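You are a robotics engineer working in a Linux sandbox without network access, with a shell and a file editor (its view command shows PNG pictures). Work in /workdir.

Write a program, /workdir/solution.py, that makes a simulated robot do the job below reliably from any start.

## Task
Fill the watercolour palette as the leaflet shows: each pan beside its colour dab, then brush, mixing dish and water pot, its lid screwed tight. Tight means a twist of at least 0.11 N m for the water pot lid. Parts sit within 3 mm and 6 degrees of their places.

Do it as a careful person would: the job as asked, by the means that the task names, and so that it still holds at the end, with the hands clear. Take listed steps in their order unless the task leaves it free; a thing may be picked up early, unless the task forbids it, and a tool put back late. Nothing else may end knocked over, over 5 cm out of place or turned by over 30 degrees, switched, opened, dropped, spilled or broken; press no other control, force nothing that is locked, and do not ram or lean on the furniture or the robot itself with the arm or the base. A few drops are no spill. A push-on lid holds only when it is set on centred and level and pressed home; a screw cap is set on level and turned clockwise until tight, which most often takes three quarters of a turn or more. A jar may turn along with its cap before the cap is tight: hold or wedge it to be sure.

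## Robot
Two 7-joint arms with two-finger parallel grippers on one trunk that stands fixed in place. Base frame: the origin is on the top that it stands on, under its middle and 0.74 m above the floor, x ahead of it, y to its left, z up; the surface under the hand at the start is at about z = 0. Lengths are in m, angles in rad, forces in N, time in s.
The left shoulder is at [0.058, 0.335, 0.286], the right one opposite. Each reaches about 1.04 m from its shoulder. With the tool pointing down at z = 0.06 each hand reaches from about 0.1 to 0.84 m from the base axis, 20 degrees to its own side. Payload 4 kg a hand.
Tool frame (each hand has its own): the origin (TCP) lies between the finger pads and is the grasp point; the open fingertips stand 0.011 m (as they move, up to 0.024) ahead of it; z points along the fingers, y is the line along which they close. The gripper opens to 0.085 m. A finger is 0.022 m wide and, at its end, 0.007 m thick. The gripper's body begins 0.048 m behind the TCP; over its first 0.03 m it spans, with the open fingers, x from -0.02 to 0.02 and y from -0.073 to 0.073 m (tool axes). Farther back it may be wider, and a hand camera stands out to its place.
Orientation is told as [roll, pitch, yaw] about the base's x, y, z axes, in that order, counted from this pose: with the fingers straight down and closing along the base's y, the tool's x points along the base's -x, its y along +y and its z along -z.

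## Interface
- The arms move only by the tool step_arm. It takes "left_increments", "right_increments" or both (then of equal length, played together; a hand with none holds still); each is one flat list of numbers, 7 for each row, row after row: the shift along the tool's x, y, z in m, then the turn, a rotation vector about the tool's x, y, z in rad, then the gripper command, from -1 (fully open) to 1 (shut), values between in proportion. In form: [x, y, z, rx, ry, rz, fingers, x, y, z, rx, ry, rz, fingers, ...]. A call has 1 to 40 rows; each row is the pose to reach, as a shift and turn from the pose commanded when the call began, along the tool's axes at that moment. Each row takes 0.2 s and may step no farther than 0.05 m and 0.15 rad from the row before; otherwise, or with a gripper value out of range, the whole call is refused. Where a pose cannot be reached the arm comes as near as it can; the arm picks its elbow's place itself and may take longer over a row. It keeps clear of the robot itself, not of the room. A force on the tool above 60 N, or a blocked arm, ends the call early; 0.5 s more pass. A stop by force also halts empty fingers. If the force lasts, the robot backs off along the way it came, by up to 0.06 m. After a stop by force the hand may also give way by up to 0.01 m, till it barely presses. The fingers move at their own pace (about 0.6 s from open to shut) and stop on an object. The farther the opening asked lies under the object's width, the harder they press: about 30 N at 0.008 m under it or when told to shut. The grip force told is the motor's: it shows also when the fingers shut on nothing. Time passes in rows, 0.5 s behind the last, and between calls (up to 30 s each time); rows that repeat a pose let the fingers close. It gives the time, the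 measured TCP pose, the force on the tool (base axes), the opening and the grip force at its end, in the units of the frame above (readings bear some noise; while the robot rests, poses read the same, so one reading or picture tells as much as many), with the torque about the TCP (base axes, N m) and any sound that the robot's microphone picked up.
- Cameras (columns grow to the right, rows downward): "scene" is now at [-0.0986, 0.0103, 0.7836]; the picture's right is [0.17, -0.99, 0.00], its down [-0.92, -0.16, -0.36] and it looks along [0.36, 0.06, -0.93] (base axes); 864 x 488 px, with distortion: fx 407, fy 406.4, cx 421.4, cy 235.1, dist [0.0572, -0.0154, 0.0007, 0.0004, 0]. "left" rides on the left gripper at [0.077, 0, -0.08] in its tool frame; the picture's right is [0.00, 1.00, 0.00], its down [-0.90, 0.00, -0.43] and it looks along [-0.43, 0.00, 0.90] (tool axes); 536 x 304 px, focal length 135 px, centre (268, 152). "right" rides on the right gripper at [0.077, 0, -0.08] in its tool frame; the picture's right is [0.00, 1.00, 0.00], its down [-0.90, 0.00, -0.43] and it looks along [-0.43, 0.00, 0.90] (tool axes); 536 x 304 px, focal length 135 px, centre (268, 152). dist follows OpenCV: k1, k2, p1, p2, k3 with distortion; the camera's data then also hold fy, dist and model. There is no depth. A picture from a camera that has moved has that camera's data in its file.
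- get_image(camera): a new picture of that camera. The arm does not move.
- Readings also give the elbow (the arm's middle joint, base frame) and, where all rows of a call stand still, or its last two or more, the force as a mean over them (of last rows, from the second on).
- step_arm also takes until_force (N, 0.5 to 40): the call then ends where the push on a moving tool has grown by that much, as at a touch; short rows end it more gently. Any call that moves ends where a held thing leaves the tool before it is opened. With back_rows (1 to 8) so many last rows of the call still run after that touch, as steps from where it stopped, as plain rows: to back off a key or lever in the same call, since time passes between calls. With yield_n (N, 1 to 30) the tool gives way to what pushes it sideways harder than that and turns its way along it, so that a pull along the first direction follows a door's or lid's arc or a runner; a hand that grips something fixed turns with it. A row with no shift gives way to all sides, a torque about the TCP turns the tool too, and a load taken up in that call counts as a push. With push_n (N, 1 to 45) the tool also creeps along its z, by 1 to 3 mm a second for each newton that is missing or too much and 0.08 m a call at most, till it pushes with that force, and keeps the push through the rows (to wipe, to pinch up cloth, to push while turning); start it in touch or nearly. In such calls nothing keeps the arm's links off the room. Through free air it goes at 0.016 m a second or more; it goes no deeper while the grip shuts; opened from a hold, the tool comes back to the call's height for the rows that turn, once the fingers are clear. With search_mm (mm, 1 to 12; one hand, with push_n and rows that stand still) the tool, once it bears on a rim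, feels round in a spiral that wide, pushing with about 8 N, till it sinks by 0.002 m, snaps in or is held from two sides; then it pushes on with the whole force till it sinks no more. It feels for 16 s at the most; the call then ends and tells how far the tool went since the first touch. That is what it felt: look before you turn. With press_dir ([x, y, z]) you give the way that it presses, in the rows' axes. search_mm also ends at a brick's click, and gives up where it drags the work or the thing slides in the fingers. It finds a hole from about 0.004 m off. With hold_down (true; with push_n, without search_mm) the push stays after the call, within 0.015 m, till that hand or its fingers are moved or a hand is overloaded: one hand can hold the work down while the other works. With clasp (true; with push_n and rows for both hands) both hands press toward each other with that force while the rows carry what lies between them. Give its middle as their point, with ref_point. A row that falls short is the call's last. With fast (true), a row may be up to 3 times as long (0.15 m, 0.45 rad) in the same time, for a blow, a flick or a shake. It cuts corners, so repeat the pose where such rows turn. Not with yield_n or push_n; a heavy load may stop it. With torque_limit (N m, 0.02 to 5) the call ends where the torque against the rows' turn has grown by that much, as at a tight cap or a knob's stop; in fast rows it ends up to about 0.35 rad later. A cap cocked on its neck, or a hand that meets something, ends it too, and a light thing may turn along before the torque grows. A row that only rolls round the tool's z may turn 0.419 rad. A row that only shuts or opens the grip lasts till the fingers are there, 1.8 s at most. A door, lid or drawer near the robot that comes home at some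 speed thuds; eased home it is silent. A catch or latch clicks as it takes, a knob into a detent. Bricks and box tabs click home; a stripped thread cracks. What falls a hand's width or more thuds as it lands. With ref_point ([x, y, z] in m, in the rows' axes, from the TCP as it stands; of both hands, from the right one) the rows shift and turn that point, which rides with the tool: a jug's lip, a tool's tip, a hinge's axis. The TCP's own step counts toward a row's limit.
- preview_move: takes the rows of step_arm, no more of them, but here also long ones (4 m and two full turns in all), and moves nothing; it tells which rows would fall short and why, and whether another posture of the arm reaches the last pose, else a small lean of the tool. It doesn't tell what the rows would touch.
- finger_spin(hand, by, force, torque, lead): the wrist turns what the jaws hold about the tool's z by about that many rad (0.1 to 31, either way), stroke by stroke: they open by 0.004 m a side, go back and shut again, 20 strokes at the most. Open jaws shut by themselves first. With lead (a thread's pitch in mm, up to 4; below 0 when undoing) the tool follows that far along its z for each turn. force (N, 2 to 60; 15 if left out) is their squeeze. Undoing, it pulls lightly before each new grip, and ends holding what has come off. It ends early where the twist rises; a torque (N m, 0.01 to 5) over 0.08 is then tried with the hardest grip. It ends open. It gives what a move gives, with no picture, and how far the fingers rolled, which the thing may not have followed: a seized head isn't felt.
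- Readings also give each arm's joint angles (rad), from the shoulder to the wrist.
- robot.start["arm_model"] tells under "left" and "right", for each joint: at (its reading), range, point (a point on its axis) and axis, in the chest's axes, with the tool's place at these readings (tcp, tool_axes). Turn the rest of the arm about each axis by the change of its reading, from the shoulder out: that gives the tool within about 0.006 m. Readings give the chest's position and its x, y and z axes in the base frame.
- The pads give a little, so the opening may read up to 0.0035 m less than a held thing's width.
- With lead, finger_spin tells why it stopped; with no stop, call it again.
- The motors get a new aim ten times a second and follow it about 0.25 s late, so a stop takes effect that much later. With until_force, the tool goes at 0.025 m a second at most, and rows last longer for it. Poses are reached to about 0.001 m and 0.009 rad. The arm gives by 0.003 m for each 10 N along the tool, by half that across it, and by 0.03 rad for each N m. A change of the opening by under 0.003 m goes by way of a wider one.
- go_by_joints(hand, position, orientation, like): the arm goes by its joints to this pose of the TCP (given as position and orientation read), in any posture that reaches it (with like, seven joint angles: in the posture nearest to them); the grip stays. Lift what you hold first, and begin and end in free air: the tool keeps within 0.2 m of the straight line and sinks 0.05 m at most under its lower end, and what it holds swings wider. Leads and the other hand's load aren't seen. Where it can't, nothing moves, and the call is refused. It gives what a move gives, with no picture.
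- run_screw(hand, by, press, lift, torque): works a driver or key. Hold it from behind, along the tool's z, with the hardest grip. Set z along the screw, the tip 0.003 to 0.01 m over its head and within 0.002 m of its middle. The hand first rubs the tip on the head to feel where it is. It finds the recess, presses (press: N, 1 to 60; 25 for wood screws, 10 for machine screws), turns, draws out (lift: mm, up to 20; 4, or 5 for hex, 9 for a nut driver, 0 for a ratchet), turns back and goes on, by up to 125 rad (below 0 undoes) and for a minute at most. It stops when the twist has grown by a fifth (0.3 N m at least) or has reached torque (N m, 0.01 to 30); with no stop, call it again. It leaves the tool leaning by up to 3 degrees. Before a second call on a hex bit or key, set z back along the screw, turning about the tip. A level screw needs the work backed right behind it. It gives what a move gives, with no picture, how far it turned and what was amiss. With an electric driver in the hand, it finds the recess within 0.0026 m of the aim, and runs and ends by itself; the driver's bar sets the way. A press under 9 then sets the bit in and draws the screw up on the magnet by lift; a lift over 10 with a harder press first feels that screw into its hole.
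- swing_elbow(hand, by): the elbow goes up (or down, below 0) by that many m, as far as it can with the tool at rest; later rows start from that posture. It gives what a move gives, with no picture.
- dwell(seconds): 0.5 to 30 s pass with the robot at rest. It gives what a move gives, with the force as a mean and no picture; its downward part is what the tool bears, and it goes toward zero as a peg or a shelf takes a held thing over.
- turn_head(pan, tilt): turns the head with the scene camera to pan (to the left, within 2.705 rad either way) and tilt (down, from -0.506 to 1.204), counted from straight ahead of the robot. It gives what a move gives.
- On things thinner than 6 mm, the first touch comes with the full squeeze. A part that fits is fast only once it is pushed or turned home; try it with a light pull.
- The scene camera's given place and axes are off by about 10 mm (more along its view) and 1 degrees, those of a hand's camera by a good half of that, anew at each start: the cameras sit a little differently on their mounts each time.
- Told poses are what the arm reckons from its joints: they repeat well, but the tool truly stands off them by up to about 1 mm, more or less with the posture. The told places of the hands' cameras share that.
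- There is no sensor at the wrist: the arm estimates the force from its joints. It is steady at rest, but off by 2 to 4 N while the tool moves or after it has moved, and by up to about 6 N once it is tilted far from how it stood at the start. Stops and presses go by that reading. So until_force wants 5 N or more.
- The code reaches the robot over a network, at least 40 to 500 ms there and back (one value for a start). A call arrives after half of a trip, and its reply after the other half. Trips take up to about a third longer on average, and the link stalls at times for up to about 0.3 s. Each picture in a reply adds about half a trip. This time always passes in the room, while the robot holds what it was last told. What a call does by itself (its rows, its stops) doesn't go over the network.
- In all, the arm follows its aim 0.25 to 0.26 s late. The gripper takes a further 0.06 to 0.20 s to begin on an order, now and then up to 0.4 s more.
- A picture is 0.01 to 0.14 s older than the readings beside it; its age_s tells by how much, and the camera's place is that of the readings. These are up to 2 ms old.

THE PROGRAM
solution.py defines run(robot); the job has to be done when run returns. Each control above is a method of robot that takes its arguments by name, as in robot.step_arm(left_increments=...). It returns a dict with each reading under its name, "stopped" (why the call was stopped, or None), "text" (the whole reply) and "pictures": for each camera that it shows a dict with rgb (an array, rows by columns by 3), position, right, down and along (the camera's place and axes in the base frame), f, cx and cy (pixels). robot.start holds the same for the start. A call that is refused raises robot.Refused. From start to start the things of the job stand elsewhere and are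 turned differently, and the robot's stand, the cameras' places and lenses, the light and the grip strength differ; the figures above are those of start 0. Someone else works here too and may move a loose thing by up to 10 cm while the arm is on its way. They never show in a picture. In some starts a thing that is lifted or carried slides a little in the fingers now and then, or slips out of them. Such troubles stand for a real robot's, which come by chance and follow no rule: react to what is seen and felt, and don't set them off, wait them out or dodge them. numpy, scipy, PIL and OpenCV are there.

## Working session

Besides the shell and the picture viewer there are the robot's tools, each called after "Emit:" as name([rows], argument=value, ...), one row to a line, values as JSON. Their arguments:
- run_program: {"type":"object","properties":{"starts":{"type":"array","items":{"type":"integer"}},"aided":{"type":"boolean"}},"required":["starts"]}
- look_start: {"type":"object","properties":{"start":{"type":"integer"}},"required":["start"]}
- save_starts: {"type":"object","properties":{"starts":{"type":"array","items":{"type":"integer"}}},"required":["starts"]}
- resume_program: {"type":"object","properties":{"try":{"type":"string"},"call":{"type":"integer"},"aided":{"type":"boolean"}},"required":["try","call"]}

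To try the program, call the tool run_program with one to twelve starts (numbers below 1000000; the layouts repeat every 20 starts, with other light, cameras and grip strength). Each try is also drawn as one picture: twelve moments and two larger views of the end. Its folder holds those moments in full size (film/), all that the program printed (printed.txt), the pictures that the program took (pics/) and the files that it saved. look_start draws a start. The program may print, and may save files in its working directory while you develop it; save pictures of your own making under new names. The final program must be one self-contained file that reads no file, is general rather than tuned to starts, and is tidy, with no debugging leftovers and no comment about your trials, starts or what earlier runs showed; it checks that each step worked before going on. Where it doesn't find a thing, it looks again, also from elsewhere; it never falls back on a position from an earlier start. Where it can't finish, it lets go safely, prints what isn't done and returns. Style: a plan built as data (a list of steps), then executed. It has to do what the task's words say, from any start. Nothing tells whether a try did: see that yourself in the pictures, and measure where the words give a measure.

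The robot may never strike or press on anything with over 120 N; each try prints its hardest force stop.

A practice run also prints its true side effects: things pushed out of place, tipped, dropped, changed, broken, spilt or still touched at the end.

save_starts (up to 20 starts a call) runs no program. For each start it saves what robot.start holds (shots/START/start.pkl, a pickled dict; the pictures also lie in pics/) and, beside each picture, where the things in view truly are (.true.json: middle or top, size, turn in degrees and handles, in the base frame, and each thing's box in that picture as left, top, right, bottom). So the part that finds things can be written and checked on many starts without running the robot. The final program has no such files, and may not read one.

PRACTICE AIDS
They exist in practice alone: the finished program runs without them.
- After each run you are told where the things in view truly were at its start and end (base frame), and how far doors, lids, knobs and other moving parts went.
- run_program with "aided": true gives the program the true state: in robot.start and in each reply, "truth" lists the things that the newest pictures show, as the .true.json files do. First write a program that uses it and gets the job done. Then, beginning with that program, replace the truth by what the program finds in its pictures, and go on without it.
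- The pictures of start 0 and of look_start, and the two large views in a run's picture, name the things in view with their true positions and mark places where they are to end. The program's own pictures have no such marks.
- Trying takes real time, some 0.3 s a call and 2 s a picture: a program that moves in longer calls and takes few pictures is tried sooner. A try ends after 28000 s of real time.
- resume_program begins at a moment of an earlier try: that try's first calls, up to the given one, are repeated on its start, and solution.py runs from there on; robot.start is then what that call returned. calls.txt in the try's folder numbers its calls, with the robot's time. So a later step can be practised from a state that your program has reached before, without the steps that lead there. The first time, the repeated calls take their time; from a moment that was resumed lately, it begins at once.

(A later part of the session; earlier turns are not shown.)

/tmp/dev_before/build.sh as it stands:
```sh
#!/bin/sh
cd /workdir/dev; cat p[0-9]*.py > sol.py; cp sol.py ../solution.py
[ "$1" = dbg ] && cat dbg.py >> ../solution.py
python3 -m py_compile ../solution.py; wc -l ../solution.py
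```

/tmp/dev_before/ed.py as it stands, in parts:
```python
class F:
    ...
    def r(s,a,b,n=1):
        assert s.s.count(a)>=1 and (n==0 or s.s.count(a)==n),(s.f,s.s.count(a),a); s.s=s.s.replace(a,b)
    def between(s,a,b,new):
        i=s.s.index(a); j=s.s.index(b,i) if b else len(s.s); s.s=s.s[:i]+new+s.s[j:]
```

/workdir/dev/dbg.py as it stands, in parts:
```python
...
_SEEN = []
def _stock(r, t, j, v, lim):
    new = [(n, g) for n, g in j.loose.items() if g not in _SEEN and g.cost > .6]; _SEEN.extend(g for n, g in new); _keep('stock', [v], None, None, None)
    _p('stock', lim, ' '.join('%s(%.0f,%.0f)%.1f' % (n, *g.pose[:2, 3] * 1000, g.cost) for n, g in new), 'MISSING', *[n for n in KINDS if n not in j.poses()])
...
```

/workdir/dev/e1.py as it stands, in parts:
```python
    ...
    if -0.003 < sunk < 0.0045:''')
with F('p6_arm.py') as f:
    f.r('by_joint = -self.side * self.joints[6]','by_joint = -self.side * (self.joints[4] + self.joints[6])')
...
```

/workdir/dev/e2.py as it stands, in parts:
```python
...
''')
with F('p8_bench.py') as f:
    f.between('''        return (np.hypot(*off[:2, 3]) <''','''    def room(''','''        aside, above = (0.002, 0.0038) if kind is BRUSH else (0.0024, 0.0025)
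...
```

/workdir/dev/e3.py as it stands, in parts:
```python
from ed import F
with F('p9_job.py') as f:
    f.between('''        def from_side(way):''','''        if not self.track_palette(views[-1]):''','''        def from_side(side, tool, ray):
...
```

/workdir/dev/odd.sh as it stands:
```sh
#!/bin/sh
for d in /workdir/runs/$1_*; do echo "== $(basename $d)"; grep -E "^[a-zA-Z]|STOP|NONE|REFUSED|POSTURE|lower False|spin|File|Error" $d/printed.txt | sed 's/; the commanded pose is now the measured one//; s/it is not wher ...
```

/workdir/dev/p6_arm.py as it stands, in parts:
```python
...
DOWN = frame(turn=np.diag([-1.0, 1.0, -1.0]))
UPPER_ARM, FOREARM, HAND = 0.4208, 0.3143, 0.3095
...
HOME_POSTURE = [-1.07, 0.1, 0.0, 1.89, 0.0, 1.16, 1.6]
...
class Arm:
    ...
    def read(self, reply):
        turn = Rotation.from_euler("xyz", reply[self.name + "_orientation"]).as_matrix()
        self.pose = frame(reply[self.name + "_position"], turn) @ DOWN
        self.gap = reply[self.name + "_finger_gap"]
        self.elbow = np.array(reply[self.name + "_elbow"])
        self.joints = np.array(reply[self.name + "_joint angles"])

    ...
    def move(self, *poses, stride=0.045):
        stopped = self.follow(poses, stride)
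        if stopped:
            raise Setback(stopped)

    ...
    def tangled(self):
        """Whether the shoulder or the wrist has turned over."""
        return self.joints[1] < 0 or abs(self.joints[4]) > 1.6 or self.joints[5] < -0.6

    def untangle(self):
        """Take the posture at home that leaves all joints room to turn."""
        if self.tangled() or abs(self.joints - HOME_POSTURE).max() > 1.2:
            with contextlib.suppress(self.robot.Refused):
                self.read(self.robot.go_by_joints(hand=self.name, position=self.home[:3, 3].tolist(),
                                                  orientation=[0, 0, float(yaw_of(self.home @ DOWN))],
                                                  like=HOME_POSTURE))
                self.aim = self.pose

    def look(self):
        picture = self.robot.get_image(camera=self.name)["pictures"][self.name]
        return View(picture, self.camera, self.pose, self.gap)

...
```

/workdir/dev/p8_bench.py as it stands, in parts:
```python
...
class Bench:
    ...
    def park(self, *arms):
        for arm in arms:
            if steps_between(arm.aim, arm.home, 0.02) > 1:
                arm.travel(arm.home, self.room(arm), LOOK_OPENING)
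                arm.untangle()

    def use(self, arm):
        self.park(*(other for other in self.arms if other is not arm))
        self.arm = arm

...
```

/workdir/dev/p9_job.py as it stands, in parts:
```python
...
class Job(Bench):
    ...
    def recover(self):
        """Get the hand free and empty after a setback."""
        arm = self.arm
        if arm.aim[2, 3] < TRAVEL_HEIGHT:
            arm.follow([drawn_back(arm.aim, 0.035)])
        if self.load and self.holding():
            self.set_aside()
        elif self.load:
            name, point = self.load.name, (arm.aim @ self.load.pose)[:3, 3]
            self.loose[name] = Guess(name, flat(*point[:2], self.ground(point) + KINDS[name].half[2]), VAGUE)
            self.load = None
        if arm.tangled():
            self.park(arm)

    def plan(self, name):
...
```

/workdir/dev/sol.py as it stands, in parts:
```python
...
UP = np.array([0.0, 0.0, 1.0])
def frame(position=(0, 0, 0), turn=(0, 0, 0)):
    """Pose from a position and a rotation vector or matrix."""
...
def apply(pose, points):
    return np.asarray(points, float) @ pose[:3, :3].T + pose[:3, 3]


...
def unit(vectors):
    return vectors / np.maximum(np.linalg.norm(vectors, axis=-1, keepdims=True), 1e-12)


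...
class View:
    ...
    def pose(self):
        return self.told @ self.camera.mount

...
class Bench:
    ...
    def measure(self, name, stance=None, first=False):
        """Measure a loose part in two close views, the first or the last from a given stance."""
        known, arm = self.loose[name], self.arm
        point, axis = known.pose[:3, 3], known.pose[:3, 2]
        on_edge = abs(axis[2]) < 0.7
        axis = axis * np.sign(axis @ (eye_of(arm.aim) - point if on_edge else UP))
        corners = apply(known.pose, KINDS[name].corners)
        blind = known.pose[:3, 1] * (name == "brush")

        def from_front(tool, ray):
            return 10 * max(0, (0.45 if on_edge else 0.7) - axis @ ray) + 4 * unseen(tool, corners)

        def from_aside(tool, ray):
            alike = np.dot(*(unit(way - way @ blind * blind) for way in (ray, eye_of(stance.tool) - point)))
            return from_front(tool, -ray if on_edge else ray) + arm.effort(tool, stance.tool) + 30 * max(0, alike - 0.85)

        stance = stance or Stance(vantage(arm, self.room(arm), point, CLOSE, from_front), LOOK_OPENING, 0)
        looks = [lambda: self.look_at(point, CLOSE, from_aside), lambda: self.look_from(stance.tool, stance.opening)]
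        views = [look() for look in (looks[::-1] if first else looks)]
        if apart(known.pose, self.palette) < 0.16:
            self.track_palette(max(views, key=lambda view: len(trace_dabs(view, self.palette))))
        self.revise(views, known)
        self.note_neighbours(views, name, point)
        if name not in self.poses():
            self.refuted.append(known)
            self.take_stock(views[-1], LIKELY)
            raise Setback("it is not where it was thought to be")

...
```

```bash
cd /workdir/dev && cat > e4.py <<'E'
from ed import F
with F('p6_arm.py') as f:
    f.between('''    def untangle(self):''','''    def look(self):''','''    def change_posture(self, pose):
        """Go by the joints to a pose, in a posture like that at home; tells whether there was a way."""
        angles = Rotation.from_matrix((pose @ DOWN)[:3, :3]).as_euler("xyz")
        try:
            self.read(self.robot.go_by_joints(hand=self.name, position=pose[:3, 3].tolist(),
                                              orientation=angles.tolist(), like=HOME_POSTURE))
        except self.robot.Refused:
            return False
        self.aim = self.pose
        return True

    def untangle(self):
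        """At home, take the posture that leaves all joints room; a wrist turns over only when straight."""
        if (self.tangled() or abs(self.joints - HOME_POSTURE).max() > 1.2) and not self.change_posture(self.home):
            wrist = apply(self.aim, (0, 0, -HAND))
            self.move(frame(wrist, 0.9 * unit(np.cross(wrist - self.shoulder, UP))) @ frame(-wrist) @ self.aim)
            self.change_posture(self.aim)
            self.move(self.home)

''')
with F('p8_bench.py') as f:
    f.r('for other in self.arms if other is not arm))','for other in self.arms if other is not arm or other.tangled()))')
with F('p9_job.py') as f:
    f.r('''        if arm.tangled():
            self.park(arm)
''','')
with F('dbg.py') as f:
    f.r('def _stock(r, t, j, v, lim):','def _stock(r, t, j, v, lim, *a):')
E
python3 e4.py; ./build.sh dbg
```

```text
1967 ../solution.py
```

Emit:
run_program(starts=[35,36,37,38,39,40,41,31,46,48,49,54], aided=true)

```text
start 35: the program ran to its end; ended at 1033 s after 505 calls; force stops 0; side effects: none; picture: runs/013_start35/film.png
truly, at the start (base frame, m): paint pan middle [0.463, 0.416, 0.01], turned -138.0 degrees; paint pan middle [0.195, 0.364, 0.009], turned 144.0 degrees; paint pan middle [0.208, -0.031, 0.006], turned -125.0 degrees; paint pan middle [0.359, 0.442, 0.012], turned 169.0 degrees; paint pan middle [0.23, 0.512, 0.012], turned 88.0 degrees; paint pan middle [0.1, -0.168, 0.006], turned 102.0 degrees; paint pan middle [0.327, 0.385, 0.012], turned 90.0 degrees; paint pan middle [0.466, 0.326, 0.01], turned -47.0 degrees; paint pan middle [0.214, 0.425, 0.012], turned 55.0 degrees; paint pan middle [0.1, -0.007, 0.006], turned -92.0 degrees; paint pan middle [0.328, 0.525, 0.012],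 turned -49.0 degrees; paint pan middle [0.445, 0.525, 0.012], turned 118.0 degrees; pocket brush middle [0.457, -0.132, 0.018], turned -91.0 degrees; square water pot middle [0.393, -0.06, 0.024], turned -73.0 degrees; mixing dish middle [0.412, -0.313, 0.008], turned 116.0 degrees; water pot lid middle [0.357, -0.148, 0.012], turned -53.0 degrees
truly, at the end (base frame, m): paint pan middle [0.342, 0.244, 0.024], turned 89.0 degrees; paint pan middle [0.342, 0.221, 0.024], turned 90.0 degrees; paint pan middle [0.342, 0.198, 0.024], turned -91.0 degrees; paint pan middle [0.341, 0.174, 0.024], turned 90.0 degrees; paint pan middle [0.341, 0.151, 0.024], turned 90.0 degrees; paint pan middle [0.341, 0.129, 0.024], turned 89.0 degrees; paint pan middle [0.28, 0.245, 0.024], turned -91.0 degrees; paint pan middle [0.279, 0.221, 0.024], turned -91.0 degrees; paint pan middle [0.28, 0.199, 0.024], turned -91.0 degrees; paint pan middle [0.279, 0.175, 0.024], turned -91.0 degrees; paint pan middle [0.279, 0.152, 0.024], turned -91.0 degrees; paint pan middle [0.279, 0.129, 0.024], turned 89.0 degrees; pocket brush middle [0.311, 0.178, 0.03], turned -91.0 degrees; square water pot middle [0.341, 0.073, 0.036], turned -89.0 degrees; mixing dish middle [0.278, 0.073, 0.026], turned 172.0 degrees; water pot lid middle [0.341, 0.073, 0.053], turned 157.0 degrees
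         
                                                                                                                                
                                                                                                                                
                                                                                                                                
                                                                                                                                
                                                                                                                                
                                                                                                                                
                                                                                                                                
                                                                                                                                
                                                                                                                                
                                                                                                                                
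                                                                                                                                
                                                                                                                                
                                                                                                                                
                                                                                                                                
                                                                                                                                
                                                                                                                                
                                                                                                                                
                                                                                                                                
                                                                                                                                
calls 505 sim 1033.0 real 1501 cpu 162

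start 36: the program ran to its end; ended at 846 s after 440 calls; force stops 0; side effects: none; picture: runs/013_start36/film.png
truly, at the start (base frame, m): paint pan middle [0.46, 0.229, 0.01], turned -32.0 degrees; paint pan middle [0.205, 0.183, 0.011], turned 135.0 degrees; paint pan middle [0.165, -0.259, 0.006], turned -53.0 degrees; paint pan middle [0.349, 0.271, 0.012], turned 173.0 degrees; paint pan middle [0.266, 0.377, 0.012], turned 135.0 degrees; paint pan middle [0.283, -0.461, 0.006], turned 19.0 degrees; paint pan middle [0.36, 0.189, 0.012], turned -171.0 degrees; paint pan middle [0.429, 0.106, 0.006], turned -6.0 degrees; paint pan middle [0.202, 0.23, 0.01], turned 158.0 degrees; paint pan middle [0.235, -0.286, 0.012], turned -42.0 degrees; paint pan middle [0.321, 0.364, 0.012], turned 25.0 degrees; paint pan middle [0.415, 0.303, 0.012], turned -25.0 degrees; pocket brush middle [0.413, -0.285, 0.018], turned -90.0 degrees; square water pot middle [0.306, -0.201, 0.024], turned -65.0 degrees; mixing dish middle [0.322, -0.344, 0.014], turned 44.0 degrees; water pot lid middle [0.35, -0.259, 0.012], turned 164.0 degrees
truly, at the end (base frame, m): paint pan middle [0.341, 0.094, 0.024], turned -91.0 degrees; paint pan middle [0.341, 0.071, 0.024], turned 90.0 degrees; paint pan middle [0.341, 0.048, 0.024], turned -90.0 degrees; paint pan middle [0.341, 0.025, 0.024], turned 89.0 degrees; paint pan middle [0.34, 0.002, 0.024], turned 90.0 degrees; paint pan middle [0.34, -0.021, 0.024], turned 89.0 degrees; paint pan middle [0.279, 0.095, 0.024], turned -91.0 degrees; paint pan middle [0.279, 0.072, 0.024], turned -91.0 degrees; paint pan middle [0.279, 0.049, 0.024], turned 89.0 degrees; paint pan middle [0.278, 0.025,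 0.024], turned 89.0 degrees; paint pan middle [0.278, 0.002, 0.024], turned -91.0 degrees; paint pan middle [0.278, -0.021, 0.024], turned -90.0 degrees; pocket brush middle [0.31, 0.028, 0.03], turned -91.0 degrees; square water pot middle [0.341, -0.077, 0.036], turned -91.0 degrees; mixing dish middle [0.278, -0.077, 0.026], turned 94.0 degrees; water pot lid middle [0.341, -0.077, 0.053], turned -2.0 degrees
          
                                                                                                                                
                                                                                                                                
                                                                                                                                
                                                                                                                                
                                                                                                                                
                                                                                                                                
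                                                                                                                                
                                                                                                                                
                                                                                                                                
                                                                                                                                
                                                                                                                                
                                                                                                                                
                                                                                                                                
                                                                                                                                
                                                                                                                                
                                                                                                                                
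                                                                                                                                
                                                                                                                                
                                                                                                                                
calls 440 sim 846.4 real 1327 cpu 124

start 37: the program ran to its end; ended at 787 s after 422 calls; force stops 0; side effects: none; picture: runs/013_start37/film.png
truly, at the start (base frame, m): paint pan middle [0.489, 0.253, 0.006], turned 2.0 degrees; paint pan middle [0.246, 0.2, 0.012], turned -116.0 degrees; paint pan middle [0.149, -0.186, 0.006], turned 104.0 degrees; paint pan middle [0.327, 0.225, 0.012], turned -85.0 degrees; paint pan middle [0.253, 0.302, 0.012], turned -84.0 degrees; paint pan middle [0.321, 0.166, 0.012], turned -103.0 degrees; paint pan middle [0.539, 0.225, 0.006], turned 167.0 degrees; paint pan middle [0.28, 0.237, 0.012], turned -88.0 degrees; paint pan middle [0.196, -0.269, 0.006], turned -121.0 degrees; paint pan middle [0.383, 0.306, 0.012], turned 100.0 degrees; paint pan middle [0.565, 0.29, 0.006], turned -159.0 degrees; pocket brush middle [0.448, -0.333, 0.018], turned -83.0 degrees; square water pot middle [0.358, -0.259, 0.024], turned -83.0 degrees; mixing dish middle [0.395, -0.414, 0.014], turned 46.0 degrees; water pot lid middle [0.356, -0.328, 0.012], turned -173.0 degrees; paint parts board middle [0.327, 0.225, 0.005], turned -93.0 degrees
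truly, at the end (base frame, m): paint pan middle [0.341, 0.045, 0.024], turned 90.0 degrees; paint pan middle [0.341, 0.021, 0.024], turned 90.0 degrees; paint pan middle [0.341, -0.001, 0.024], turned 90.0 degrees; paint pan middle [0.341, -0.025, 0.024], turned -90.0 degrees; paint pan middle [0.341, -0.048, 0.024], turned -90.0 degrees; paint pan middle [0.341, -0.072, 0.024], turned -89.0 degrees; paint pan middle [0.279, 0.045, 0.024], turned -90.0 degrees; paint pan middle [0.279, 0.021, 0.024], turned -90.0 degrees; paint pan middle [0.279, -0.001, 0.024], turned -90.0 degrees; paint pan middle [0.279, -0.025, 0.024], turned -90.0 degrees; paint pan middle [0.279, -0.049, 0.024], turned 90.0 degrees; paint pan middle [0.279, -0.072, 0.024], turned 90.0 degrees; pocket brush middle [0.31, -0.023, 0.03], turned -90.0 degrees; square water pot middle [0.342, -0.127, 0.036], turned -89.0 degrees; mixing dish middle [0.278, -0.127, 0.026], turned 103.0 degrees; water pot lid middle [0.342, -0.127, 0.053], turned 47.0 degrees
          
                                                                                                                                
                                                                                                                                
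                                                                                                                                
                                                                                                                                
                                                                                                                                
                                                                                                                                
                                                                                                                                
                                                                                                                                
                                                                                                                                
                                                                                                                                
                                                                                                                                
                                                                                                                                
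                                                                                                                                
                                                                                                                                
                                                                                                                                
                                                                                                                                
                                                                                                                                
                                                                                                                                
                                                                                                                                
calls 422 sim 787.2 real 1181 cpu 117

start 38: the program ran to its end; ended at 668 s after 385 calls; force stops 0; side effects: none; picture: runs/013_start38/film.png
truly, at the start (base frame, m): paint pan middle [0.408, 0.225, 0.012], turned -93.0 degrees; paint pan middle [0.116, 0.09, 0.006], turned -150.0 degrees; paint pan middle [0.191, -0.097, 0.006], turned 105.0 degrees; paint pan middle [0.299, 0.242, 0.012], turned -176.0 degrees; paint pan middle [0.128, 0.23, 0.006], turned 102.0 degrees; paint pan middle [0.233, -0.423, 0.012], turned 101.0 degrees; paint pan middle [0.316, 0.167, 0.012], turned -121.0 degrees; paint pan middle [0.373, 0.147, 0.012], turned -86.0 degrees; paint pan middle [0.239, 0.187, 0.012], turned 161.0 degrees; paint pan middle [0.146, -0.206, 0.006], turned -156.0 degrees; paint pan middle [0.33, 0.297, 0.012], turned -95.0 degrees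; paint pan middle [0.363, 0.258, 0.012], turned 106.0 degrees; pocket brush middle [0.43, -0.371, 0.018], turned -95.0 degrees; square water pot middle [0.288, -0.265, 0.024], turned 43.0 degrees; mixing dish middle [0.346, -0.426, 0.014], turned -95.0 degrees; water pot lid middle [0.28, -0.32, 0.012], turned 103.0 degrees
truly, at the end (base frame, m): paint pan middle [0.341, 0.045, 0.024], turned -90.0 degrees; paint pan middle [0.341, 0.022, 0.024], turned 90.0 degrees; paint pan middle [0.341, -0.001, 0.024], turned 90.0 degrees; paint pan middle [0.341, -0.025, 0.024], turned -90.0 degrees; paint pan middle [0.341, -0.048, 0.024], turned 90.0 degrees; paint pan middle [0.342, -0.072, 0.024], turned -90.0 degrees; paint pan middle [0.279, 0.045, 0.024], turned -90.0 degrees; paint pan middle [0.279, 0.022, 0.024], turned -90.0 degrees; paint pan middle [0.279, -0.002, 0.024], turned 90.0 degrees; paint pan middle [0.279, -0.025, 0.024], turned -90.0 degrees; paint pan middle [0.279, -0.048, 0.024], turned -90.0 degrees; paint pan middle [0.279, -0.072, 0.024], turned 90.0 degrees; pocket brush middle [0.31, -0.021, 0.03], turned -90.0 degrees; square water pot middle [0.342, -0.127, 0.036], turned 91.0 degrees; mixing dish middle [0.279, -0.127, 0.026], turned -37.0 degrees; water pot lid middle [0.342, -0.127, 0.053], turned -38.0 degrees
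           
                                                                                                                                
                                                                                                                                
                                                                                                                                
                                                                                                                                
                                                                                                                                
                                                                                                                                
                                                                                                                                
                                                                                                                                
                                                                                                                                
                                                                                                                                
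                                                                                                                                
                                                                                                                                
                                                                                                                                
                                                                                                                                
                                                                                                                                
                                                                                                                                
                                                                                                                                
                                                                                                                                
                                                                                                                                
calls 385 sim 667.6 real 1017 cpu 83

start 39: the program ran to its end; ended at 775 s after 405 calls; force stops 0; side effects: none; picture: runs/013_start39/film.png
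truly, at the start (base frame, m): paint pan middle [0.373, 0.314, 0.012], turned 22.0 degrees; paint pan middle [0.226, 0.282, 0.012], turned -61.0 degrees; paint pan middle [0.288, -0.181, 0.012], turned 27.0 degrees; paint pan middle [0.33, 0.325, 0.012], turned -81.0 degrees; paint pan middle [0.179, 0.366, 0.006], turned -70.0 degrees; paint pan middle [0.204, -0.359, 0.006], turned -148.0 degrees; paint pan middle [0.335, 0.221, 0.012], turned 65.0 degrees; paint pan middle [0.453, 0.231, 0.012], turned -23.0 degrees; paint pan middle [0.252, 0.325, 0.012], turned -81.0 degrees; paint pan middle [0.239, -0.219, 0.012], turned 165.0 degrees; paint pan middle [0.33, 0.397, 0.012], turned -96.0 degrees; paint pan middle [0.456, 0.379, 0.011], turned -126.0 degrees; pocket brush middle [0.413, -0.235, 0.018], turned -90.0 degrees; square water pot middle [0.339, -0.131, 0.024], turned -10.0 degrees; mixing dish middle [0.333, -0.297, 0.014], turned -90.0 degrees; water pot lid middle [0.357, -0.237, 0.012], turned -169.0 degrees
truly, at the end (base frame, m): paint pan middle [0.341, 0.145, 0.024], turned 90.0 degrees; paint pan middle [0.341, 0.122, 0.024], turned -90.0 degrees; paint pan middle [0.341, 0.099, 0.024], turned 90.0 degrees; paint pan middle [0.341, 0.075, 0.024], turned 90.0 degrees; paint pan middle [0.341, 0.052, 0.024], turned -90.0 degrees; paint pan middle [0.341, 0.029, 0.024], turned -90.0 degrees; paint pan middle [0.279, 0.144, 0.024], turned -90.0 degrees; paint pan middle [0.279, 0.121, 0.024], turned 91.0 degrees; paint pan middle [0.279, 0.098, 0.024], turned -90.0 degrees; paint pan middle [0.279, 0.075, 0.024], turned 90.0 degrees; paint pan middle [0.279, 0.052, 0.024], turned -90.0 degrees; paint pan middle [0.279, 0.028, 0.024],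 turned 90.0 degrees; pocket brush middle [0.31, 0.078, 0.03], turned -90.0 degrees; square water pot middle [0.342, -0.027, 0.036], turned 1.0 degrees; mixing dish middle [0.279, -0.027, 0.026], turned -86.0 degrees; water pot lid middle [0.342, -0.027, 0.053], turned 22.0 degrees
          
                                                                                                                                
                                                                                                                                
                                                                                                                                
                                                                                                                                
                                                                                                                                
                                                                                                                                
                                                                                                                                
                                                                                                                                
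                                                                                                                                
                                                                                                                                
                                                                                                                                
                                                                                                                                
                                                                                                                                
                                                                                                                                
                                                                                                                                
                                                                                                                                
                                                                                                                                
                                                                                                                                
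                                                                                                                                
calls 405 sim 775.4 real 1211 cpu 145

start 40: the program ran to its end; ended at 790 s after 430 calls; force stops 0; side effects: none; picture: runs/013_start40/film.png
truly, at the start (base frame, m): paint pan middle [0.43, 0.336, 0.012], turned -93.0 degrees; paint pan middle [0.147, 0.206, 0.006], turned -37.0 degrees; paint pan middle [0.173, -0.171, 0.006], turned -28.0 degrees; paint pan middle [0.363, 0.323, 0.012], turned -126.0 degrees; paint pan middle [0.109, 0.416, 0.006], turned -149.0 degrees; paint pan middle [0.217, -0.302, 0.012], turned 134.0 degrees; paint pan middle [0.304, 0.289, 0.012], turned 5.0 degrees; paint pan middle [0.418, 0.233, 0.012], turned -33.0 degrees; paint pan middle [0.177, 0.344, 0.006], turned 3.0 degrees; paint pan middle [0.234, -0.252, 0.012], turned -139.0 degrees; paint pan middle [0.344, 0.38, 0.012], turned 81.0 degrees; paint pan middle [0.401, 0.426, 0.012], turned -72.0 degrees; pocket brush middle [0.413, -0.235, 0.018], turned -90.0 degrees; square water pot middle [0.333, -0.15, 0.024], turned -90.0 degrees; mixing dish middle [0.366, -0.301, 0.014], turned -81.0 degrees; water pot lid middle [0.333, -0.222, 0.012], turned -90.0 degrees
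truly, at the end (base frame, m): paint pan middle [0.342, 0.145, 0.024], turned -90.0 degrees; paint pan middle [0.342, 0.121, 0.024], turned -91.0 degrees; paint pan middle [0.342, 0.098, 0.024], turned -90.0 degrees; paint pan middle [0.341, 0.075, 0.024], turned 90.0 degrees; paint pan middle [0.341, 0.051, 0.024], turned -90.0 degrees; paint pan middle [0.341, 0.029, 0.024], turned 90.0 degrees; paint pan middle [0.279, 0.145, 0.024], turned -90.0 degrees; paint pan middle [0.279, 0.121, 0.024], turned -90.0 degrees; paint pan middle [0.279, 0.099, 0.024], turned -90.0 degrees; paint pan middle [0.279, 0.076, 0.024], turned -90.0 degrees; paint pan middle [0.278, 0.052, 0.024], turned 90.0 degrees; paint pan middle [0.278, 0.029, 0.024], turned -91.0 degrees; pocket brush middle [0.31, 0.077, 0.03], turned -90.0 degrees; square water pot middle [0.341, -0.027, 0.036], turned -90.0 degrees; mixing dish middle [0.278, -0.027, 0.026], turned -28.0 degrees; water pot lid middle [0.341, -0.027, 0.053], turned 121.0 degrees
          
                                                                                                                                
                                                                                                                                
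                                                                                                                                
                                                                                                                                
                                                                                                                                
                                                                                                                                
                                                                                                                                
                                                                                                                                
                                                                                                                                
                                                                                                                                
                                                                                                                                
                                                                                                                                
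                                                                                                                                
                                                                                                                                
                                                                                                                                
                                                                                                                                
                                                                                                                                
                                                                                                                                
                                                                                                                                
calls 430 sim 790.3 real 1211 cpu 115

start 41: the program ran to its end; ended at 958 s after 460 calls; force stops 0; side effects: none; picture: runs/013_start41/film.png
truly, at the start (base frame, m): paint pan middle [0.431, 0.247, 0.012], turned 90.0 degrees; paint pan middle [0.2, 0.155, 0.01], turned 95.0 degrees; paint pan middle [0.168, -0.25, 0.006], turned -178.0 degrees; paint pan middle [0.352, 0.197, 0.012], turned -109.0 degrees; paint pan middle [0.065, 0.232, 0.006], turned 21.0 degrees; paint pan middle [0.376, -0.504, 0.006], turned 64.0 degrees; paint pan middle [0.289, 0.175, 0.012], turned -68.0 degrees; paint pan middle [0.433, 0.174, 0.012], turned -23.0 degrees; paint pan middle [0.192, 0.214, 0.006], turned -85.0 degrees; paint pan middle [0.228, -0.34, 0.012], turned -165.0 degrees; paint pan middle [0.296, 0.297, 0.012], turned -119.0 degrees; paint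 pan middle [0.376, 0.303, 0.012], turned 159.0 degrees; pocket brush middle [0.427, -0.324, 0.018], turned -92.0 degrees; square water pot middle [0.326, -0.252, 0.024], turned 10.0 degrees; mixing dish middle [0.345, -0.383, 0.014], turned -92.0 degrees; water pot lid middle [0.382, -0.308, 0.012], turned 26.0 degrees
truly, at the end (base frame, m): paint pan middle [0.341, 0.044, 0.024], turned 90.0 degrees; paint pan middle [0.341, 0.021, 0.024], turned 90.0 degrees; paint pan middle [0.341, -0.002, 0.024], turned -90.0 degrees; paint pan middle [0.341, -0.025, 0.024], turned -90.0 degrees; paint pan middle [0.342, -0.048, 0.024], turned -90.0 degrees; paint pan middle [0.341, -0.072, 0.024], turned 90.0 degrees; paint pan middle [0.279, 0.044, 0.024], turned -90.0 degrees; paint pan middle [0.279, 0.021, 0.024], turned -90.0 degrees; paint pan middle [0.279, -0.002, 0.024], turned -90.0 degrees; paint pan middle [0.279, -0.025, 0.024], turned -90.0 degrees; paint pan middle [0.279, -0.049, 0.024], turned 90.0 degrees; paint pan middle [0.279, -0.072, 0.024], turned 90.0 degrees; pocket brush middle [0.311, -0.022, 0.03], turned -90.0 degrees; square water pot middle [0.326, -0.252, 0.024], turned 10.0 degrees; mixing dish middle [0.277, -0.127, 0.026], turned 81.0 degrees; water pot lid middle [0.382, -0.308, 0.012], turned 26.0 degrees
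          
                                                                                                                                
                                                                                                                                
                                                                                                                                
                                                                                                                                
                                                                                                                                
                                                                                                                                
                                                                                                                                
                                                                                                                                
                                                                                                                                
                                                                                                                                
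                                                                                                                                
                                                                                                                                
                                                                                                                                
                                                                                                                                
                                                                                                                                
                                                                                                                                
                                                                                                                                
                                                                                                                                
                                                                                                                                
calls 460 sim 958.0 real 1384 cpu 130

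start 31: the program ran to its end; ended at 765 s after 409 calls; force stops 0; side effects: none; picture: runs/013_start31/film.png
truly, at the start (base frame, m): paint pan middle [0.337, 0.386, 0.012], turned 51.0 degrees; paint pan middle [0.156, 0.255, 0.011], turned 38.0 degrees; paint pan middle [0.164, -0.109, 0.012], turned -75.0 degrees; paint pan middle [0.278, 0.362, 0.012], turned -78.0 degrees; paint pan middle [0.038, 0.45, 0.006], turned -119.0 degrees; paint pan middle [0.054, -0.21, 0.006], turned -130.0 degrees; paint pan middle [0.255, 0.285, 0.012], turned 13.0 degrees; paint pan middle [0.329, 0.277, 0.012], turned -47.0 degrees; paint pan middle [0.147, 0.301, 0.01], turned 76.0 degrees; paint pan middle [0.228, -0.208, 0.012], turned 160.0 degrees; paint pan middle [0.227, 0.415, 0.012], turned 74.0 degrees; paint pan middle [0.353, 0.438, 0.012], turned -90.0 degrees; pocket brush middle [0.363, -0.185, 0.018], turned -90.0 degrees; square water pot middle [0.278, -0.084, 0.024], turned 48.0 degrees; mixing dish middle [0.429, -0.386, 0.008], turned 34.0 degrees; water pot lid middle [0.291, -0.153, 0.012], turned 156.0 degrees
truly, at the end (base frame, m): paint pan middle [0.291, 0.195, 0.024], turned -90.0 degrees; paint pan middle [0.291, 0.171, 0.024], turned 90.0 degrees; paint pan middle [0.291, 0.148, 0.024], turned -90.0 degrees; paint pan middle [0.291, 0.125, 0.024], turned 90.0 degrees; paint pan middle [0.291, 0.101, 0.024], turned 90.0 degrees; paint pan middle [0.291, 0.079, 0.024], turned 90.0 degrees; paint pan middle [0.229, 0.195, 0.024], turned -91.0 degrees; paint pan middle [0.228, 0.172, 0.024], turned -90.0 degrees; paint pan middle [0.229, 0.148, 0.024], turned 90.0 degrees; paint pan middle [0.229, 0.125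, 0.024], turned 90.0 degrees; paint pan middle [0.228, 0.102, 0.024], turned 90.0 degrees; paint pan middle [0.228, 0.079, 0.024], turned 90.0 degrees; pocket brush middle [0.26, 0.128, 0.03], turned -90.0 degrees; square water pot middle [0.292, 0.023, 0.036], turned 1.0 degrees; mixing dish middle [0.228, 0.023, 0.026], turned 105.0 degrees; water pot lid middle [0.292, 0.023, 0.053], turned -7.0 degrees
          
                                                                                                                                
                                                                                                                                
                                                                                                                                
                                                                                                                                
                                                                                                                                
                                                                                                                                
                                                                                                                                
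                                                                                                                                
                                                                                                                                
                                                                                                                                
                                                                                                                                
                                                                                                                                
                                                                                                                                
                                                                                                                                
                                                                                                                                
                                                                                                                                
                                                                                                                                
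                                                                                                                                
                                                                                                                                
calls 409 sim 764.7 real 1174 cpu 106

start 46: the program ran to its end; ended at 914 s after 494 calls; force stops 0; side effects: none; picture: runs/013_start46/film.png
truly, at the start (base frame, m): paint pan middle [0.446, 0.397, 0.012], turned -162.0 degrees; paint pan middle [0.164, 0.288, 0.006], turned -29.0 degrees; paint pan middle [0.177, -0.022, 0.006], turned -174.0 degrees; paint pan middle [0.341, 0.429, 0.012], turned 30.0 degrees; paint pan middle [0.271, -0.287, 0.006], turned -76.0 degrees; paint pan middle [0.32, 0.309, 0.012], turned 92.0 degrees; paint pan middle [0.389, 0.313, 0.012], turned -174.0 degrees; paint pan middle [0.153, 0.419, 0.006], turned 80.0 degrees; paint pan middle [0.18, -0.118, 0.006], turned -94.0 degrees; paint pan middle [0.284, 0.475, 0.012], turned 117.0 degrees; paint pan middle [0.387, 0.47, 0.012], turned -174.0 degrees; pocket brush middle [0.416, -0.126, 0.018], turned -89.0 degrees; square water pot middle [0.355, -0.027, 0.024], turned -113.0 degrees; mixing dish middle [0.408, -0.3, 0.008], turned 64.0 degrees; water pot lid middle [0.307, -0.142, 0.012], turned -162.0 degrees; paint parts board middle [0.336, 0.415, 0.005], turned -91.0 degrees
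truly, at the end (base frame, m): paint pan middle [0.341, 0.245, 0.024], turned -90.0 degrees; paint pan middle [0.341, 0.222, 0.024], turned -90.0 degrees; paint pan middle [0.341, 0.198, 0.024], turned -90.0 degrees; paint pan middle [0.341, 0.175, 0.024], turned -90.0 degrees; paint pan middle [0.341, 0.152, 0.024], turned -90.0 degrees; paint pan middle [0.341, 0.128, 0.024], turned -90.0 degrees; paint pan middle [0.279, 0.245, 0.024], turned 90.0 degrees; paint pan middle [0.279, 0.222, 0.024], turned -90.0 degrees; paint pan middle [0.279, 0.199, 0.024], turned -90.0 degrees; paint pan middle [0.279, 0.175, 0.024], turned -90.0 degrees; paint pan middle [0.279, 0.152, 0.024], turned 90.0 degrees; paint pan middle [0.279, 0.129, 0.024], turned 90.0 degrees; pocket brush middle [0.311, 0.178, 0.03], turned -90.0 degrees; square water pot middle [0.342, 0.073, 0.036], turned -89.0 degrees; mixing dish middle [0.279, 0.073, 0.026], turned 122.0 degrees; water pot lid middle [0.342, 0.073, 0.053], turned 34.0 degrees
          
                                                                                                                                
                                                                                                                                
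                                                                                                                                
                                                                                                                                
                                                                                                                                
                                                                                                                                
                                                                                                                                
                                                                                                                                
                                                                                                                                
                                                                                                                                
                                                                                                                                
                                                                                                                                
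                                                                                                                                
                                                                                                                                
                                                                                                                                
                                                                                                                                
                                                                                                                                
                                                                                                                                
                                                                                                                                
calls 494 sim 914.1 real 1406 cpu 153

start 48: the program ran to its end; ended at 716 s after 375 calls; force stops 0; side effects: none; picture: runs/013_start48/film.png
truly, at the start (base frame, m): paint pan middle [0.441, 0.32, 0.012], turned -23.0 degrees; paint pan middle [0.221, 0.284, 0.012], turned -132.0 degrees; paint pan middle [0.304, -0.164, 0.012], turned 115.0 degrees; paint pan middle [0.33, 0.325, 0.012], turned -81.0 degrees; paint pan middle [0.262, 0.383, 0.012], turned 52.0 degrees; paint pan middle [0.119, -0.195, 0.006], turned -85.0 degrees; paint pan middle [0.376, 0.288, 0.012], turned 81.0 degrees; paint pan middle [0.431, 0.139, 0.006], turned 172.0 degrees; paint pan middle [0.252, 0.325, 0.012], turned -81.0 degrees; paint pan middle [0.201, -0.195, 0.006], turned -142.0 degrees; paint pan middle [0.323, 0.408, 0.012], turned -2.0 degrees;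 paint pan middle [0.519, 0.368, 0.006], turned -15.0 degrees; pocket brush middle [0.426, -0.266, 0.018], turned -95.0 degrees; square water pot middle [0.385, -0.17, 0.024], turned 39.0 degrees; mixing dish middle [0.357, -0.306, 0.014], turned 87.0 degrees; water pot lid middle [0.348, -0.245, 0.012], turned -95.0 degrees
truly, at the end (base frame, m): paint pan middle [0.341, 0.145, 0.024], turned -90.0 degrees; paint pan middle [0.341, 0.121, 0.024], turned 90.0 degrees; paint pan middle [0.341, 0.098, 0.024], turned 90.0 degrees; paint pan middle [0.341, 0.075, 0.024], turned 90.0 degrees; paint pan middle [0.341, 0.052, 0.024], turned 90.0 degrees; paint pan middle [0.341, 0.029, 0.024], turned -90.0 degrees; paint pan middle [0.279, 0.145, 0.024], turned -90.0 degrees; paint pan middle [0.278, 0.122, 0.024], turned -90.0 degrees; paint pan middle [0.279, 0.099, 0.024], turned -90.0 degrees; paint pan middle [0.279, 0.075, 0.024], turned -90.0 degrees; paint pan middle [0.279, 0.051, 0.024], turned -90.0 degrees; paint pan middle [0.279, 0.029, 0.024], turned -90.0 degrees; pocket brush middle [0.31, 0.078, 0.03], turned -90.0 degrees; square water pot middle [0.342, -0.027, 0.036], turned 91.0 degrees; mixing dish middle [0.279, -0.027, 0.026], turned 87.0 degrees; water pot lid middle [0.342, -0.027, 0.053], turned 101.0 degrees
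           
                                                                                                                                
                                                                                                                                
                                                                                                                                
                                                                                                                                
                                                                                                                                
                                                                                                                                
                                                                                                                                
                                                                                                                                
                                                                                                                                
                                                                                                                                
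                                                                                                                                
                                                                                                                                
                                                                                                                                
                                                                                                                                
                                                                                                                                
                                                                                                                                
                                                                                                                                
                                                                                                                                
                                                                                                                                
calls 375 sim 716.1 real 1071 cpu 86

start 49: the program ran to its end; ended at 879 s after 439 calls; force stops 0; side effects: none; picture: runs/013_start49/film.png
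truly, at the start (base frame, m): paint pan middle [0.408, 0.425, 0.012], turned -93.0 degrees; paint pan middle [0.195, 0.303, 0.006], turned 1.0 degrees; paint pan middle [0.225, -0.083, 0.012], turned -149.0 degrees; paint pan middle [0.277, 0.419, 0.012], turned -165.0 degrees; paint pan middle [0.088, -0.146, 0.006], turned 179.0 degrees; paint pan middle [0.269, 0.341, 0.012], turned 172.0 degrees; paint pan middle [0.442, 0.379, 0.012], turned 139.0 degrees; paint pan middle [0.163, 0.503, 0.006], turned -171.0 degrees; paint pan middle [0.22, -0.177, 0.012], turned 67.0 degrees; paint pan middle [0.31, 0.485, 0.012], turned -101.0 degrees; paint pan middle [0.386, 0.478, 0.012], turned 120.0 degrees; pocket brush middle [0.415, -0.154, 0.018], turned -84.0 degrees; square water pot middle [0.314, -0.061, 0.024], turned 133.0 degrees; mixing dish middle [0.366, -0.237, 0.014], turned -156.0 degrees; water pot lid middle [0.374, -0.139, 0.012], turned -2.0 degrees; palette leaflet middle [0.592, 0.044, 0.133], turned -88.0 degrees
truly, at the end (base frame, m): paint pan middle [0.341, 0.244, 0.024], turned -90.0 degrees; paint pan middle [0.341, 0.221, 0.024], turned -90.0 degrees; paint pan middle [0.341, 0.199, 0.024], turned 90.0 degrees; paint pan middle [0.341, 0.175, 0.024], turned 90.0 degrees; paint pan middle [0.341, 0.152, 0.024], turned 90.0 degrees; paint pan middle [0.341, 0.129, 0.024], turned -90.0 degrees; paint pan middle [0.279, 0.245, 0.024], turned 90.0 degrees; paint pan middle [0.278, 0.222, 0.024], turned 90.0 degrees; paint pan middle [0.279, 0.198, 0.024], turned 90.0 degrees; paint pan middle [0.279, 0.175, 0.024], turned 90.0 degrees; paint pan middle [0.278, 0.152, 0.024], turned -90.0 degrees; paint pan middle [0.279, 0.128, 0.024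], turned 90.0 degrees; pocket brush middle [0.31, 0.178, 0.03], turned -90.0 degrees; square water pot middle [0.342, 0.073, 0.036], turned -178.0 degrees; mixing dish middle [0.278, 0.073, 0.026], turned -143.0 degrees; water pot lid middle [0.342, 0.073, 0.053], turned -171.0 degrees
          
                                                                                                                                
                                                                                                                                
                                                                                                                                
                                                                                                                                
                                                                                                                                
                                                                                                                                
                                                                                                                                
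                                                                                                                                
                                                                                                                                
                                                                                                                                
                                                                                                                                
                                                                                                                                
                                                                                                                                
                                                                                                                                
                                                                                                                                
                                                                                                                                
                                                                                                                                
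                                                                                                                                
                                                                                                                                
calls 439 sim 878.6 real 1374 cpu 162

start 54: the program ran to its end; ended at 905 s after 489 calls; force stops 0; side effects: none; picture: runs/013_start54/film.png
truly, at the start (base frame, m): paint pan middle [0.507, 0.322, 0.006], turned -105.0 degrees; paint pan middle [0.245, 0.238, 0.012], turned -167.0 degrees; paint pan middle [0.196, -0.123, 0.006], turned -3.0 degrees; paint pan middle [0.356, 0.328, 0.012], turned -167.0 degrees; paint pan middle [0.268, 0.43, 0.012], turned 108.0 degrees; paint pan middle [0.349, -0.406, 0.006], turned 156.0 degrees; paint pan middle [0.356, 0.255, 0.012], turned 64.0 degrees; paint pan middle [0.433, 0.222, 0.012], turned -119.0 degrees; paint pan middle [0.195, 0.287, 0.01], turned 170.0 degrees; paint pan middle [0.17, -0.281, 0.006], turned -68.0 degrees; paint pan middle [0.345, 0.383, 0.012], turned -1.0 degrees; paint pan middle [0.385, 0.386, 0.012], turned -68.0 degrees; pocket brush middle [0.462, -0.219, 0.018], turned -86.0 degrees; square water pot middle [0.41, -0.118, 0.024], turned -52.0 degrees; mixing dish middle [0.387, -0.287, 0.014], turned -86.0 degrees; water pot lid middle [0.409, -0.198, 0.012], turned -114.0 degrees
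truly, at the end (base frame, m): paint pan middle [0.342, 0.145, 0.024], turned -90.0 degrees; paint pan middle [0.342, 0.122, 0.024], turned 90.0 degrees; paint pan middle [0.342, 0.099, 0.024], turned -90.0 degrees; paint pan middle [0.342, 0.076, 0.024], turned 90.0 degrees; paint pan middle [0.342, 0.051, 0.024], turned 90.0 degrees; paint pan middle [0.341, 0.029, 0.024], turned -90.0 degrees; paint pan middle [0.279, 0.145, 0.024], turned -90.0 degrees; paint pan middle [0.279, 0.121, 0.024], turned -90.0 degrees; paint pan middle [0.28, 0.098, 0.024], turned -90.0 degrees; paint pan middle [0.28, 0.075, 0.024], turned -90.0 degrees; paint pan middle [0.279, 0.051, 0.024], turned -90.0 degrees; paint pan middle [0.279, 0.029, 0.024], turned -90.0 degrees; pocket brush middle [0.311, 0.079, 0.03], turned -90.0 degrees; square water pot middle [0.342, -0.027, 0.036], turned 1.0 degrees; mixing dish middle [0.279, -0.027, 0.026], turned -76.0 degrees; water pot lid middle [0.342, -0.027, 0.053], turned 70.0 degrees
          
                                                                                                                                
                                                                                                                                
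                                                                                                                                
                                                                                                                                
                                                                                                                                
                                                                                                                                
                                                                                                                                
                                                                                                                                
                                                                                                                                
                                                                                                                                
                                                                                                                                
                                                                                                                                
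                                                                                                                                
                                                                                                                                
                                                                                                                                
                                                                                                                                
                                                                                                                                
                                                                                                                                
                                                                                                                                
calls 489 sim 904.6 real 1438 cpu 137
```

```bash
cd /workdir; for d in runs/013_*; do echo "== $(basename $d)"; grep -E "^[a-zA-Z]|STOP|NONE|REFUSED|POSTURE|lower False|File|Error" $d/printed.txt | grep -vE "^calls|palette is filled|torque asked|NONE at.*err \[ *-?[0-9][0-9]" | sed 's/; the commanded pose is now the measured one//; s/it is not where it was thought to be/gone/' | tr -s ' ' | cut -c1-120 | uniq -c | sed 's/^ *1 //' | head -12; done
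```

```text
== 013_start31
== 013_start35
put ochre: gone
 [252 502s] measure grey NONE at [279. 273.7 25. ] y178 t0.7| err [ 0. 28.7 1. ] y-2 true t0
put brown: gone
      3 inspect dish lid: the palette has moved
inspect yellow orange red pink purple blue teal green ochre brown grey black brush: the fingers met something on the way
== 013_start36
== 013_start37
put blue: gone
put ochre: gone
== 013_start38
== 013_start39
      3 put black: gone
== 013_start40
put purple: gone
put pink: the fingers did not close on it
put pink: gone
== 013_start41
 [118 271s] STOP stopped in row 12 (left hand): the held thing left the tool []
put purple: stopped in row 12 (left hand): the held thing left the tool
put purple: gone
 [356 732s] STOP stopped in row 13 (right hand): the held thing left the tool []
put dish: stopped in row 13 (right hand): the held thing left the tool
put dish: gone
 [423 843s] measure dish NONE at [ 278.9 -128. 25.5] y-165 t0.0| err [ 1.9 -1. -0.5] y24 true t180
      2 put dish: gone
 [446 910s] measure dish NONE at [ 286.9 -179.4 17.2] y-3 t16.0| err [ 9.9 -52.4 -8.8] y6 true t180
put dish: gone
 [458 947s] measure dish NONE at [272.5 -87.2 27.2] y76 t1.6| err [-4.5 39.8 1.2] y-5 true t180
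put dish: gone
== 013_start46
 [101 208s] measure grey NONE at [347.1 180.2 24. ] y180 t0.0| err [ 6.1 -41.8 0. ] y0 true t0
 [196 377s] STOP stopped in row 15 (left hand): the held thing left the tool []
put blue: stopped in row 15 (left hand): the held thing left the tool
put blue: gone
      4 put ochre: gone
== 013_start48
== 013_start49
      4 put ochre: gone
== 013_start54
put grey: the fingers met something on the way down
```

```bash
cd /workdir && S() { tr -s ' ' | cut -c1-150; }; awk '/\[34[0-9] /,/\[42[4-9] /' runs/013_start41/printed.txt | grep -v "MISSING dish" | S | head -24; echo; grep -n "ochre" runs/013_start46/printed.txt | grep -v "MISSING.*ochre" | S | head -14; echo;  grep -n "black" runs/013_start39/printed.txt | grep -v "MISSING.*black" | sed 's/stock.*black(/stock black(/' | S | head -10
```

```text
 [341 703s] lower True [ 0.4 -0.1 2.7] palette [309.9 -13.5 0. ] y0 t0.0
 [347 712s] measure brush [310.5 -22.9 30.8] y0 t0.0 c0.10 | err [-0.5 -0.9 0.8] y0 true t7
 [347 712s] plan dish right w44 lean0/0 play14 c0.6/1.1 0.7s
 [351 721s] measure dish [ 345.2 -383.1 13.4] y121 t0.1 c0.04 | err [ 0.2 -0.1 -0.6] y33 true t0
 [351 721s] plan dish right w44 lean0/0 play14 c0.6/0.9 0.4s
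 [356 732s] STOP stopped in row 13 (right hand): the held thing left the tool; the commanded pose is now the measured one []
put dish: stopped in row 13 (right hand): the held thing left the tool; the commanded pose is now the measured one
 [360 739s] measure dish NONE at [ 297.7 -150.3 25.5] y0 t0.0| err [-39.3 32.7 5.5] y-39 true t164
 [360 739s] stock 5.5 dish(336,-183)4.4 MISSING
put dish: it is not where it was thought to be
 [360 739s] plan dish right w44 lean16/0 play14 c0.7/1.0 1.9s
 [364 748s] measure dish [ 335.8 -182.8 16.9] y87 t20.5 c0.45 | err [-1.2 0.2 -3.1] y-42 true t164
 [364 748s] plan dish right w44 lean21/0 play14 c0.7/0.9 1.2s
 [370 760s] held dish [ 2.1 -0.2 0. ] [-0.2 -0.2 0.1] m0.46 prior | err [-0.3 0.3 -1.9] y-6 true t155
 [370 760s] load dish | err [ 0. 0.9 -2.5] y-6 true t155
 [378 772s] lower True [0.7 0.8 2. ] palette [309.7 -13.6 0. ] y0 t0.0
 [384 781s] measure dish [ 277.1 -126.5 24.7] y-125 t10.8 c0.48 | err [ 0.1 0.5 -1.3] y-13 true t180
 [384 781s] plan dish right w44 lean11/0 play14 c1.0/1.1 3.5s
 [388 792s] measure dish [ 279.7 -128.4 27.7] y-101 t16.5 c0.46 | err [ 2.7 -1.4 1.7] y11 true t180
 [388 792s] plan dish right w44 lean17/0 play14 c0.7/0.9 1.1s
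 [394 806s] held dish [ 4.3 1. -0. ] [ 1.2 -1. 0. ] m0.44 prior | err [1.5 0.2 2.8] y22 true t164
 [394 806s] load dish | err [2.1 0.3 2.2] y22 true t164
 [417 835s] lower True [1. 1.8 4. ] palette [309.8 -13.9 0. ] y0 t0.0
 [423 843s] measure dish NONE at [ 278.9 -128. 25.5] y-165 t0.0| err [ 1.9 -1. -0.5] y24 true t180

5: [34 80s] stock 5.5 grey(283,475)0.9 black(387,469)1.7 dish(410,-302)2.0 teal(319,310)2.3 pink(340,429)2.3 yellow(446,397)2.8 lid(309,-143)2.9 green
87: [262 482s] plan ochre left w19 lean4/15 play14 c1.0/2.4 STAGE 3.8s
88: [266 494s] measure ochre [ 180.9 -117.6 6. ] y-4 t1.0 c0.01 | err [0.9 0.4 0. ] y0 true t0
90: [266 494s] stock 5.5 ochre(297,-12)4.7 MISSING
91:put ochre: it is not where it was thought to be
92: [271 500s] measure ochre NONE at [296.6 -12.1 16.8] y-180 t43.0| err [ -44.4 -140.1 -7.2] y0 true t0
94:put ochre: it is not where it was thought to be
95: [276 510s] stock 5.5 ochre(505,70)4.8 MISSING
96: [281 540s] measure ochre NONE at [504.7 70.2 10.8] y11 t19.2| err [163.7 -57.8 -13.2] y11 true t0
98: [281 540s] stock 5.5 ochre(423,482)3.3 MISSING
99:put ochre: it is not where it was thought to be
100: [282 545s] plan ochre left w19 lean27/15 play14 c1.7/3.0 STAGE 2.8s
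101: [286 555s] measure ochre NONE at [423.1 482.1 15.1] y-178 t21.9| err [36.1 12.1 3.1] y-4 true t0
103: [286 555s] stock 5.5 ochre(157,421)3.4 MISSING

5: [34 73s] stock black(559,171)3.4 brush(416,-237)3.4 green(456,231)3.6 MISSING
95: [276 479s] measure black NONE at [558.5 170.8 10.8] y-180 t20.3| err [217.5 25.8 -13.2] y0 true t0
96: [276 479s] stock black(553,137)5.1 MISSING
97:put black: it is not where it was thought to be
98: [280 501s] measure black NONE at [552.9 136.9 11. ] y137 t18.9| err [211.9 -8.1 -13. ] y-43 true t0
100:put black: it is not where it was thought to be
101: [285 510s] stock black(526,-123)3.4 MISSING
102: [290 540s] measure black NONE at [ 525.6 -122.9 10.9] y-7 t18.9| err [ 184.6 -151.9 -13.1] y-7 true t0
104:put black: it is not where it was thought to be
105: [294 549s] stock black(461,383)3.6 MISSING
```

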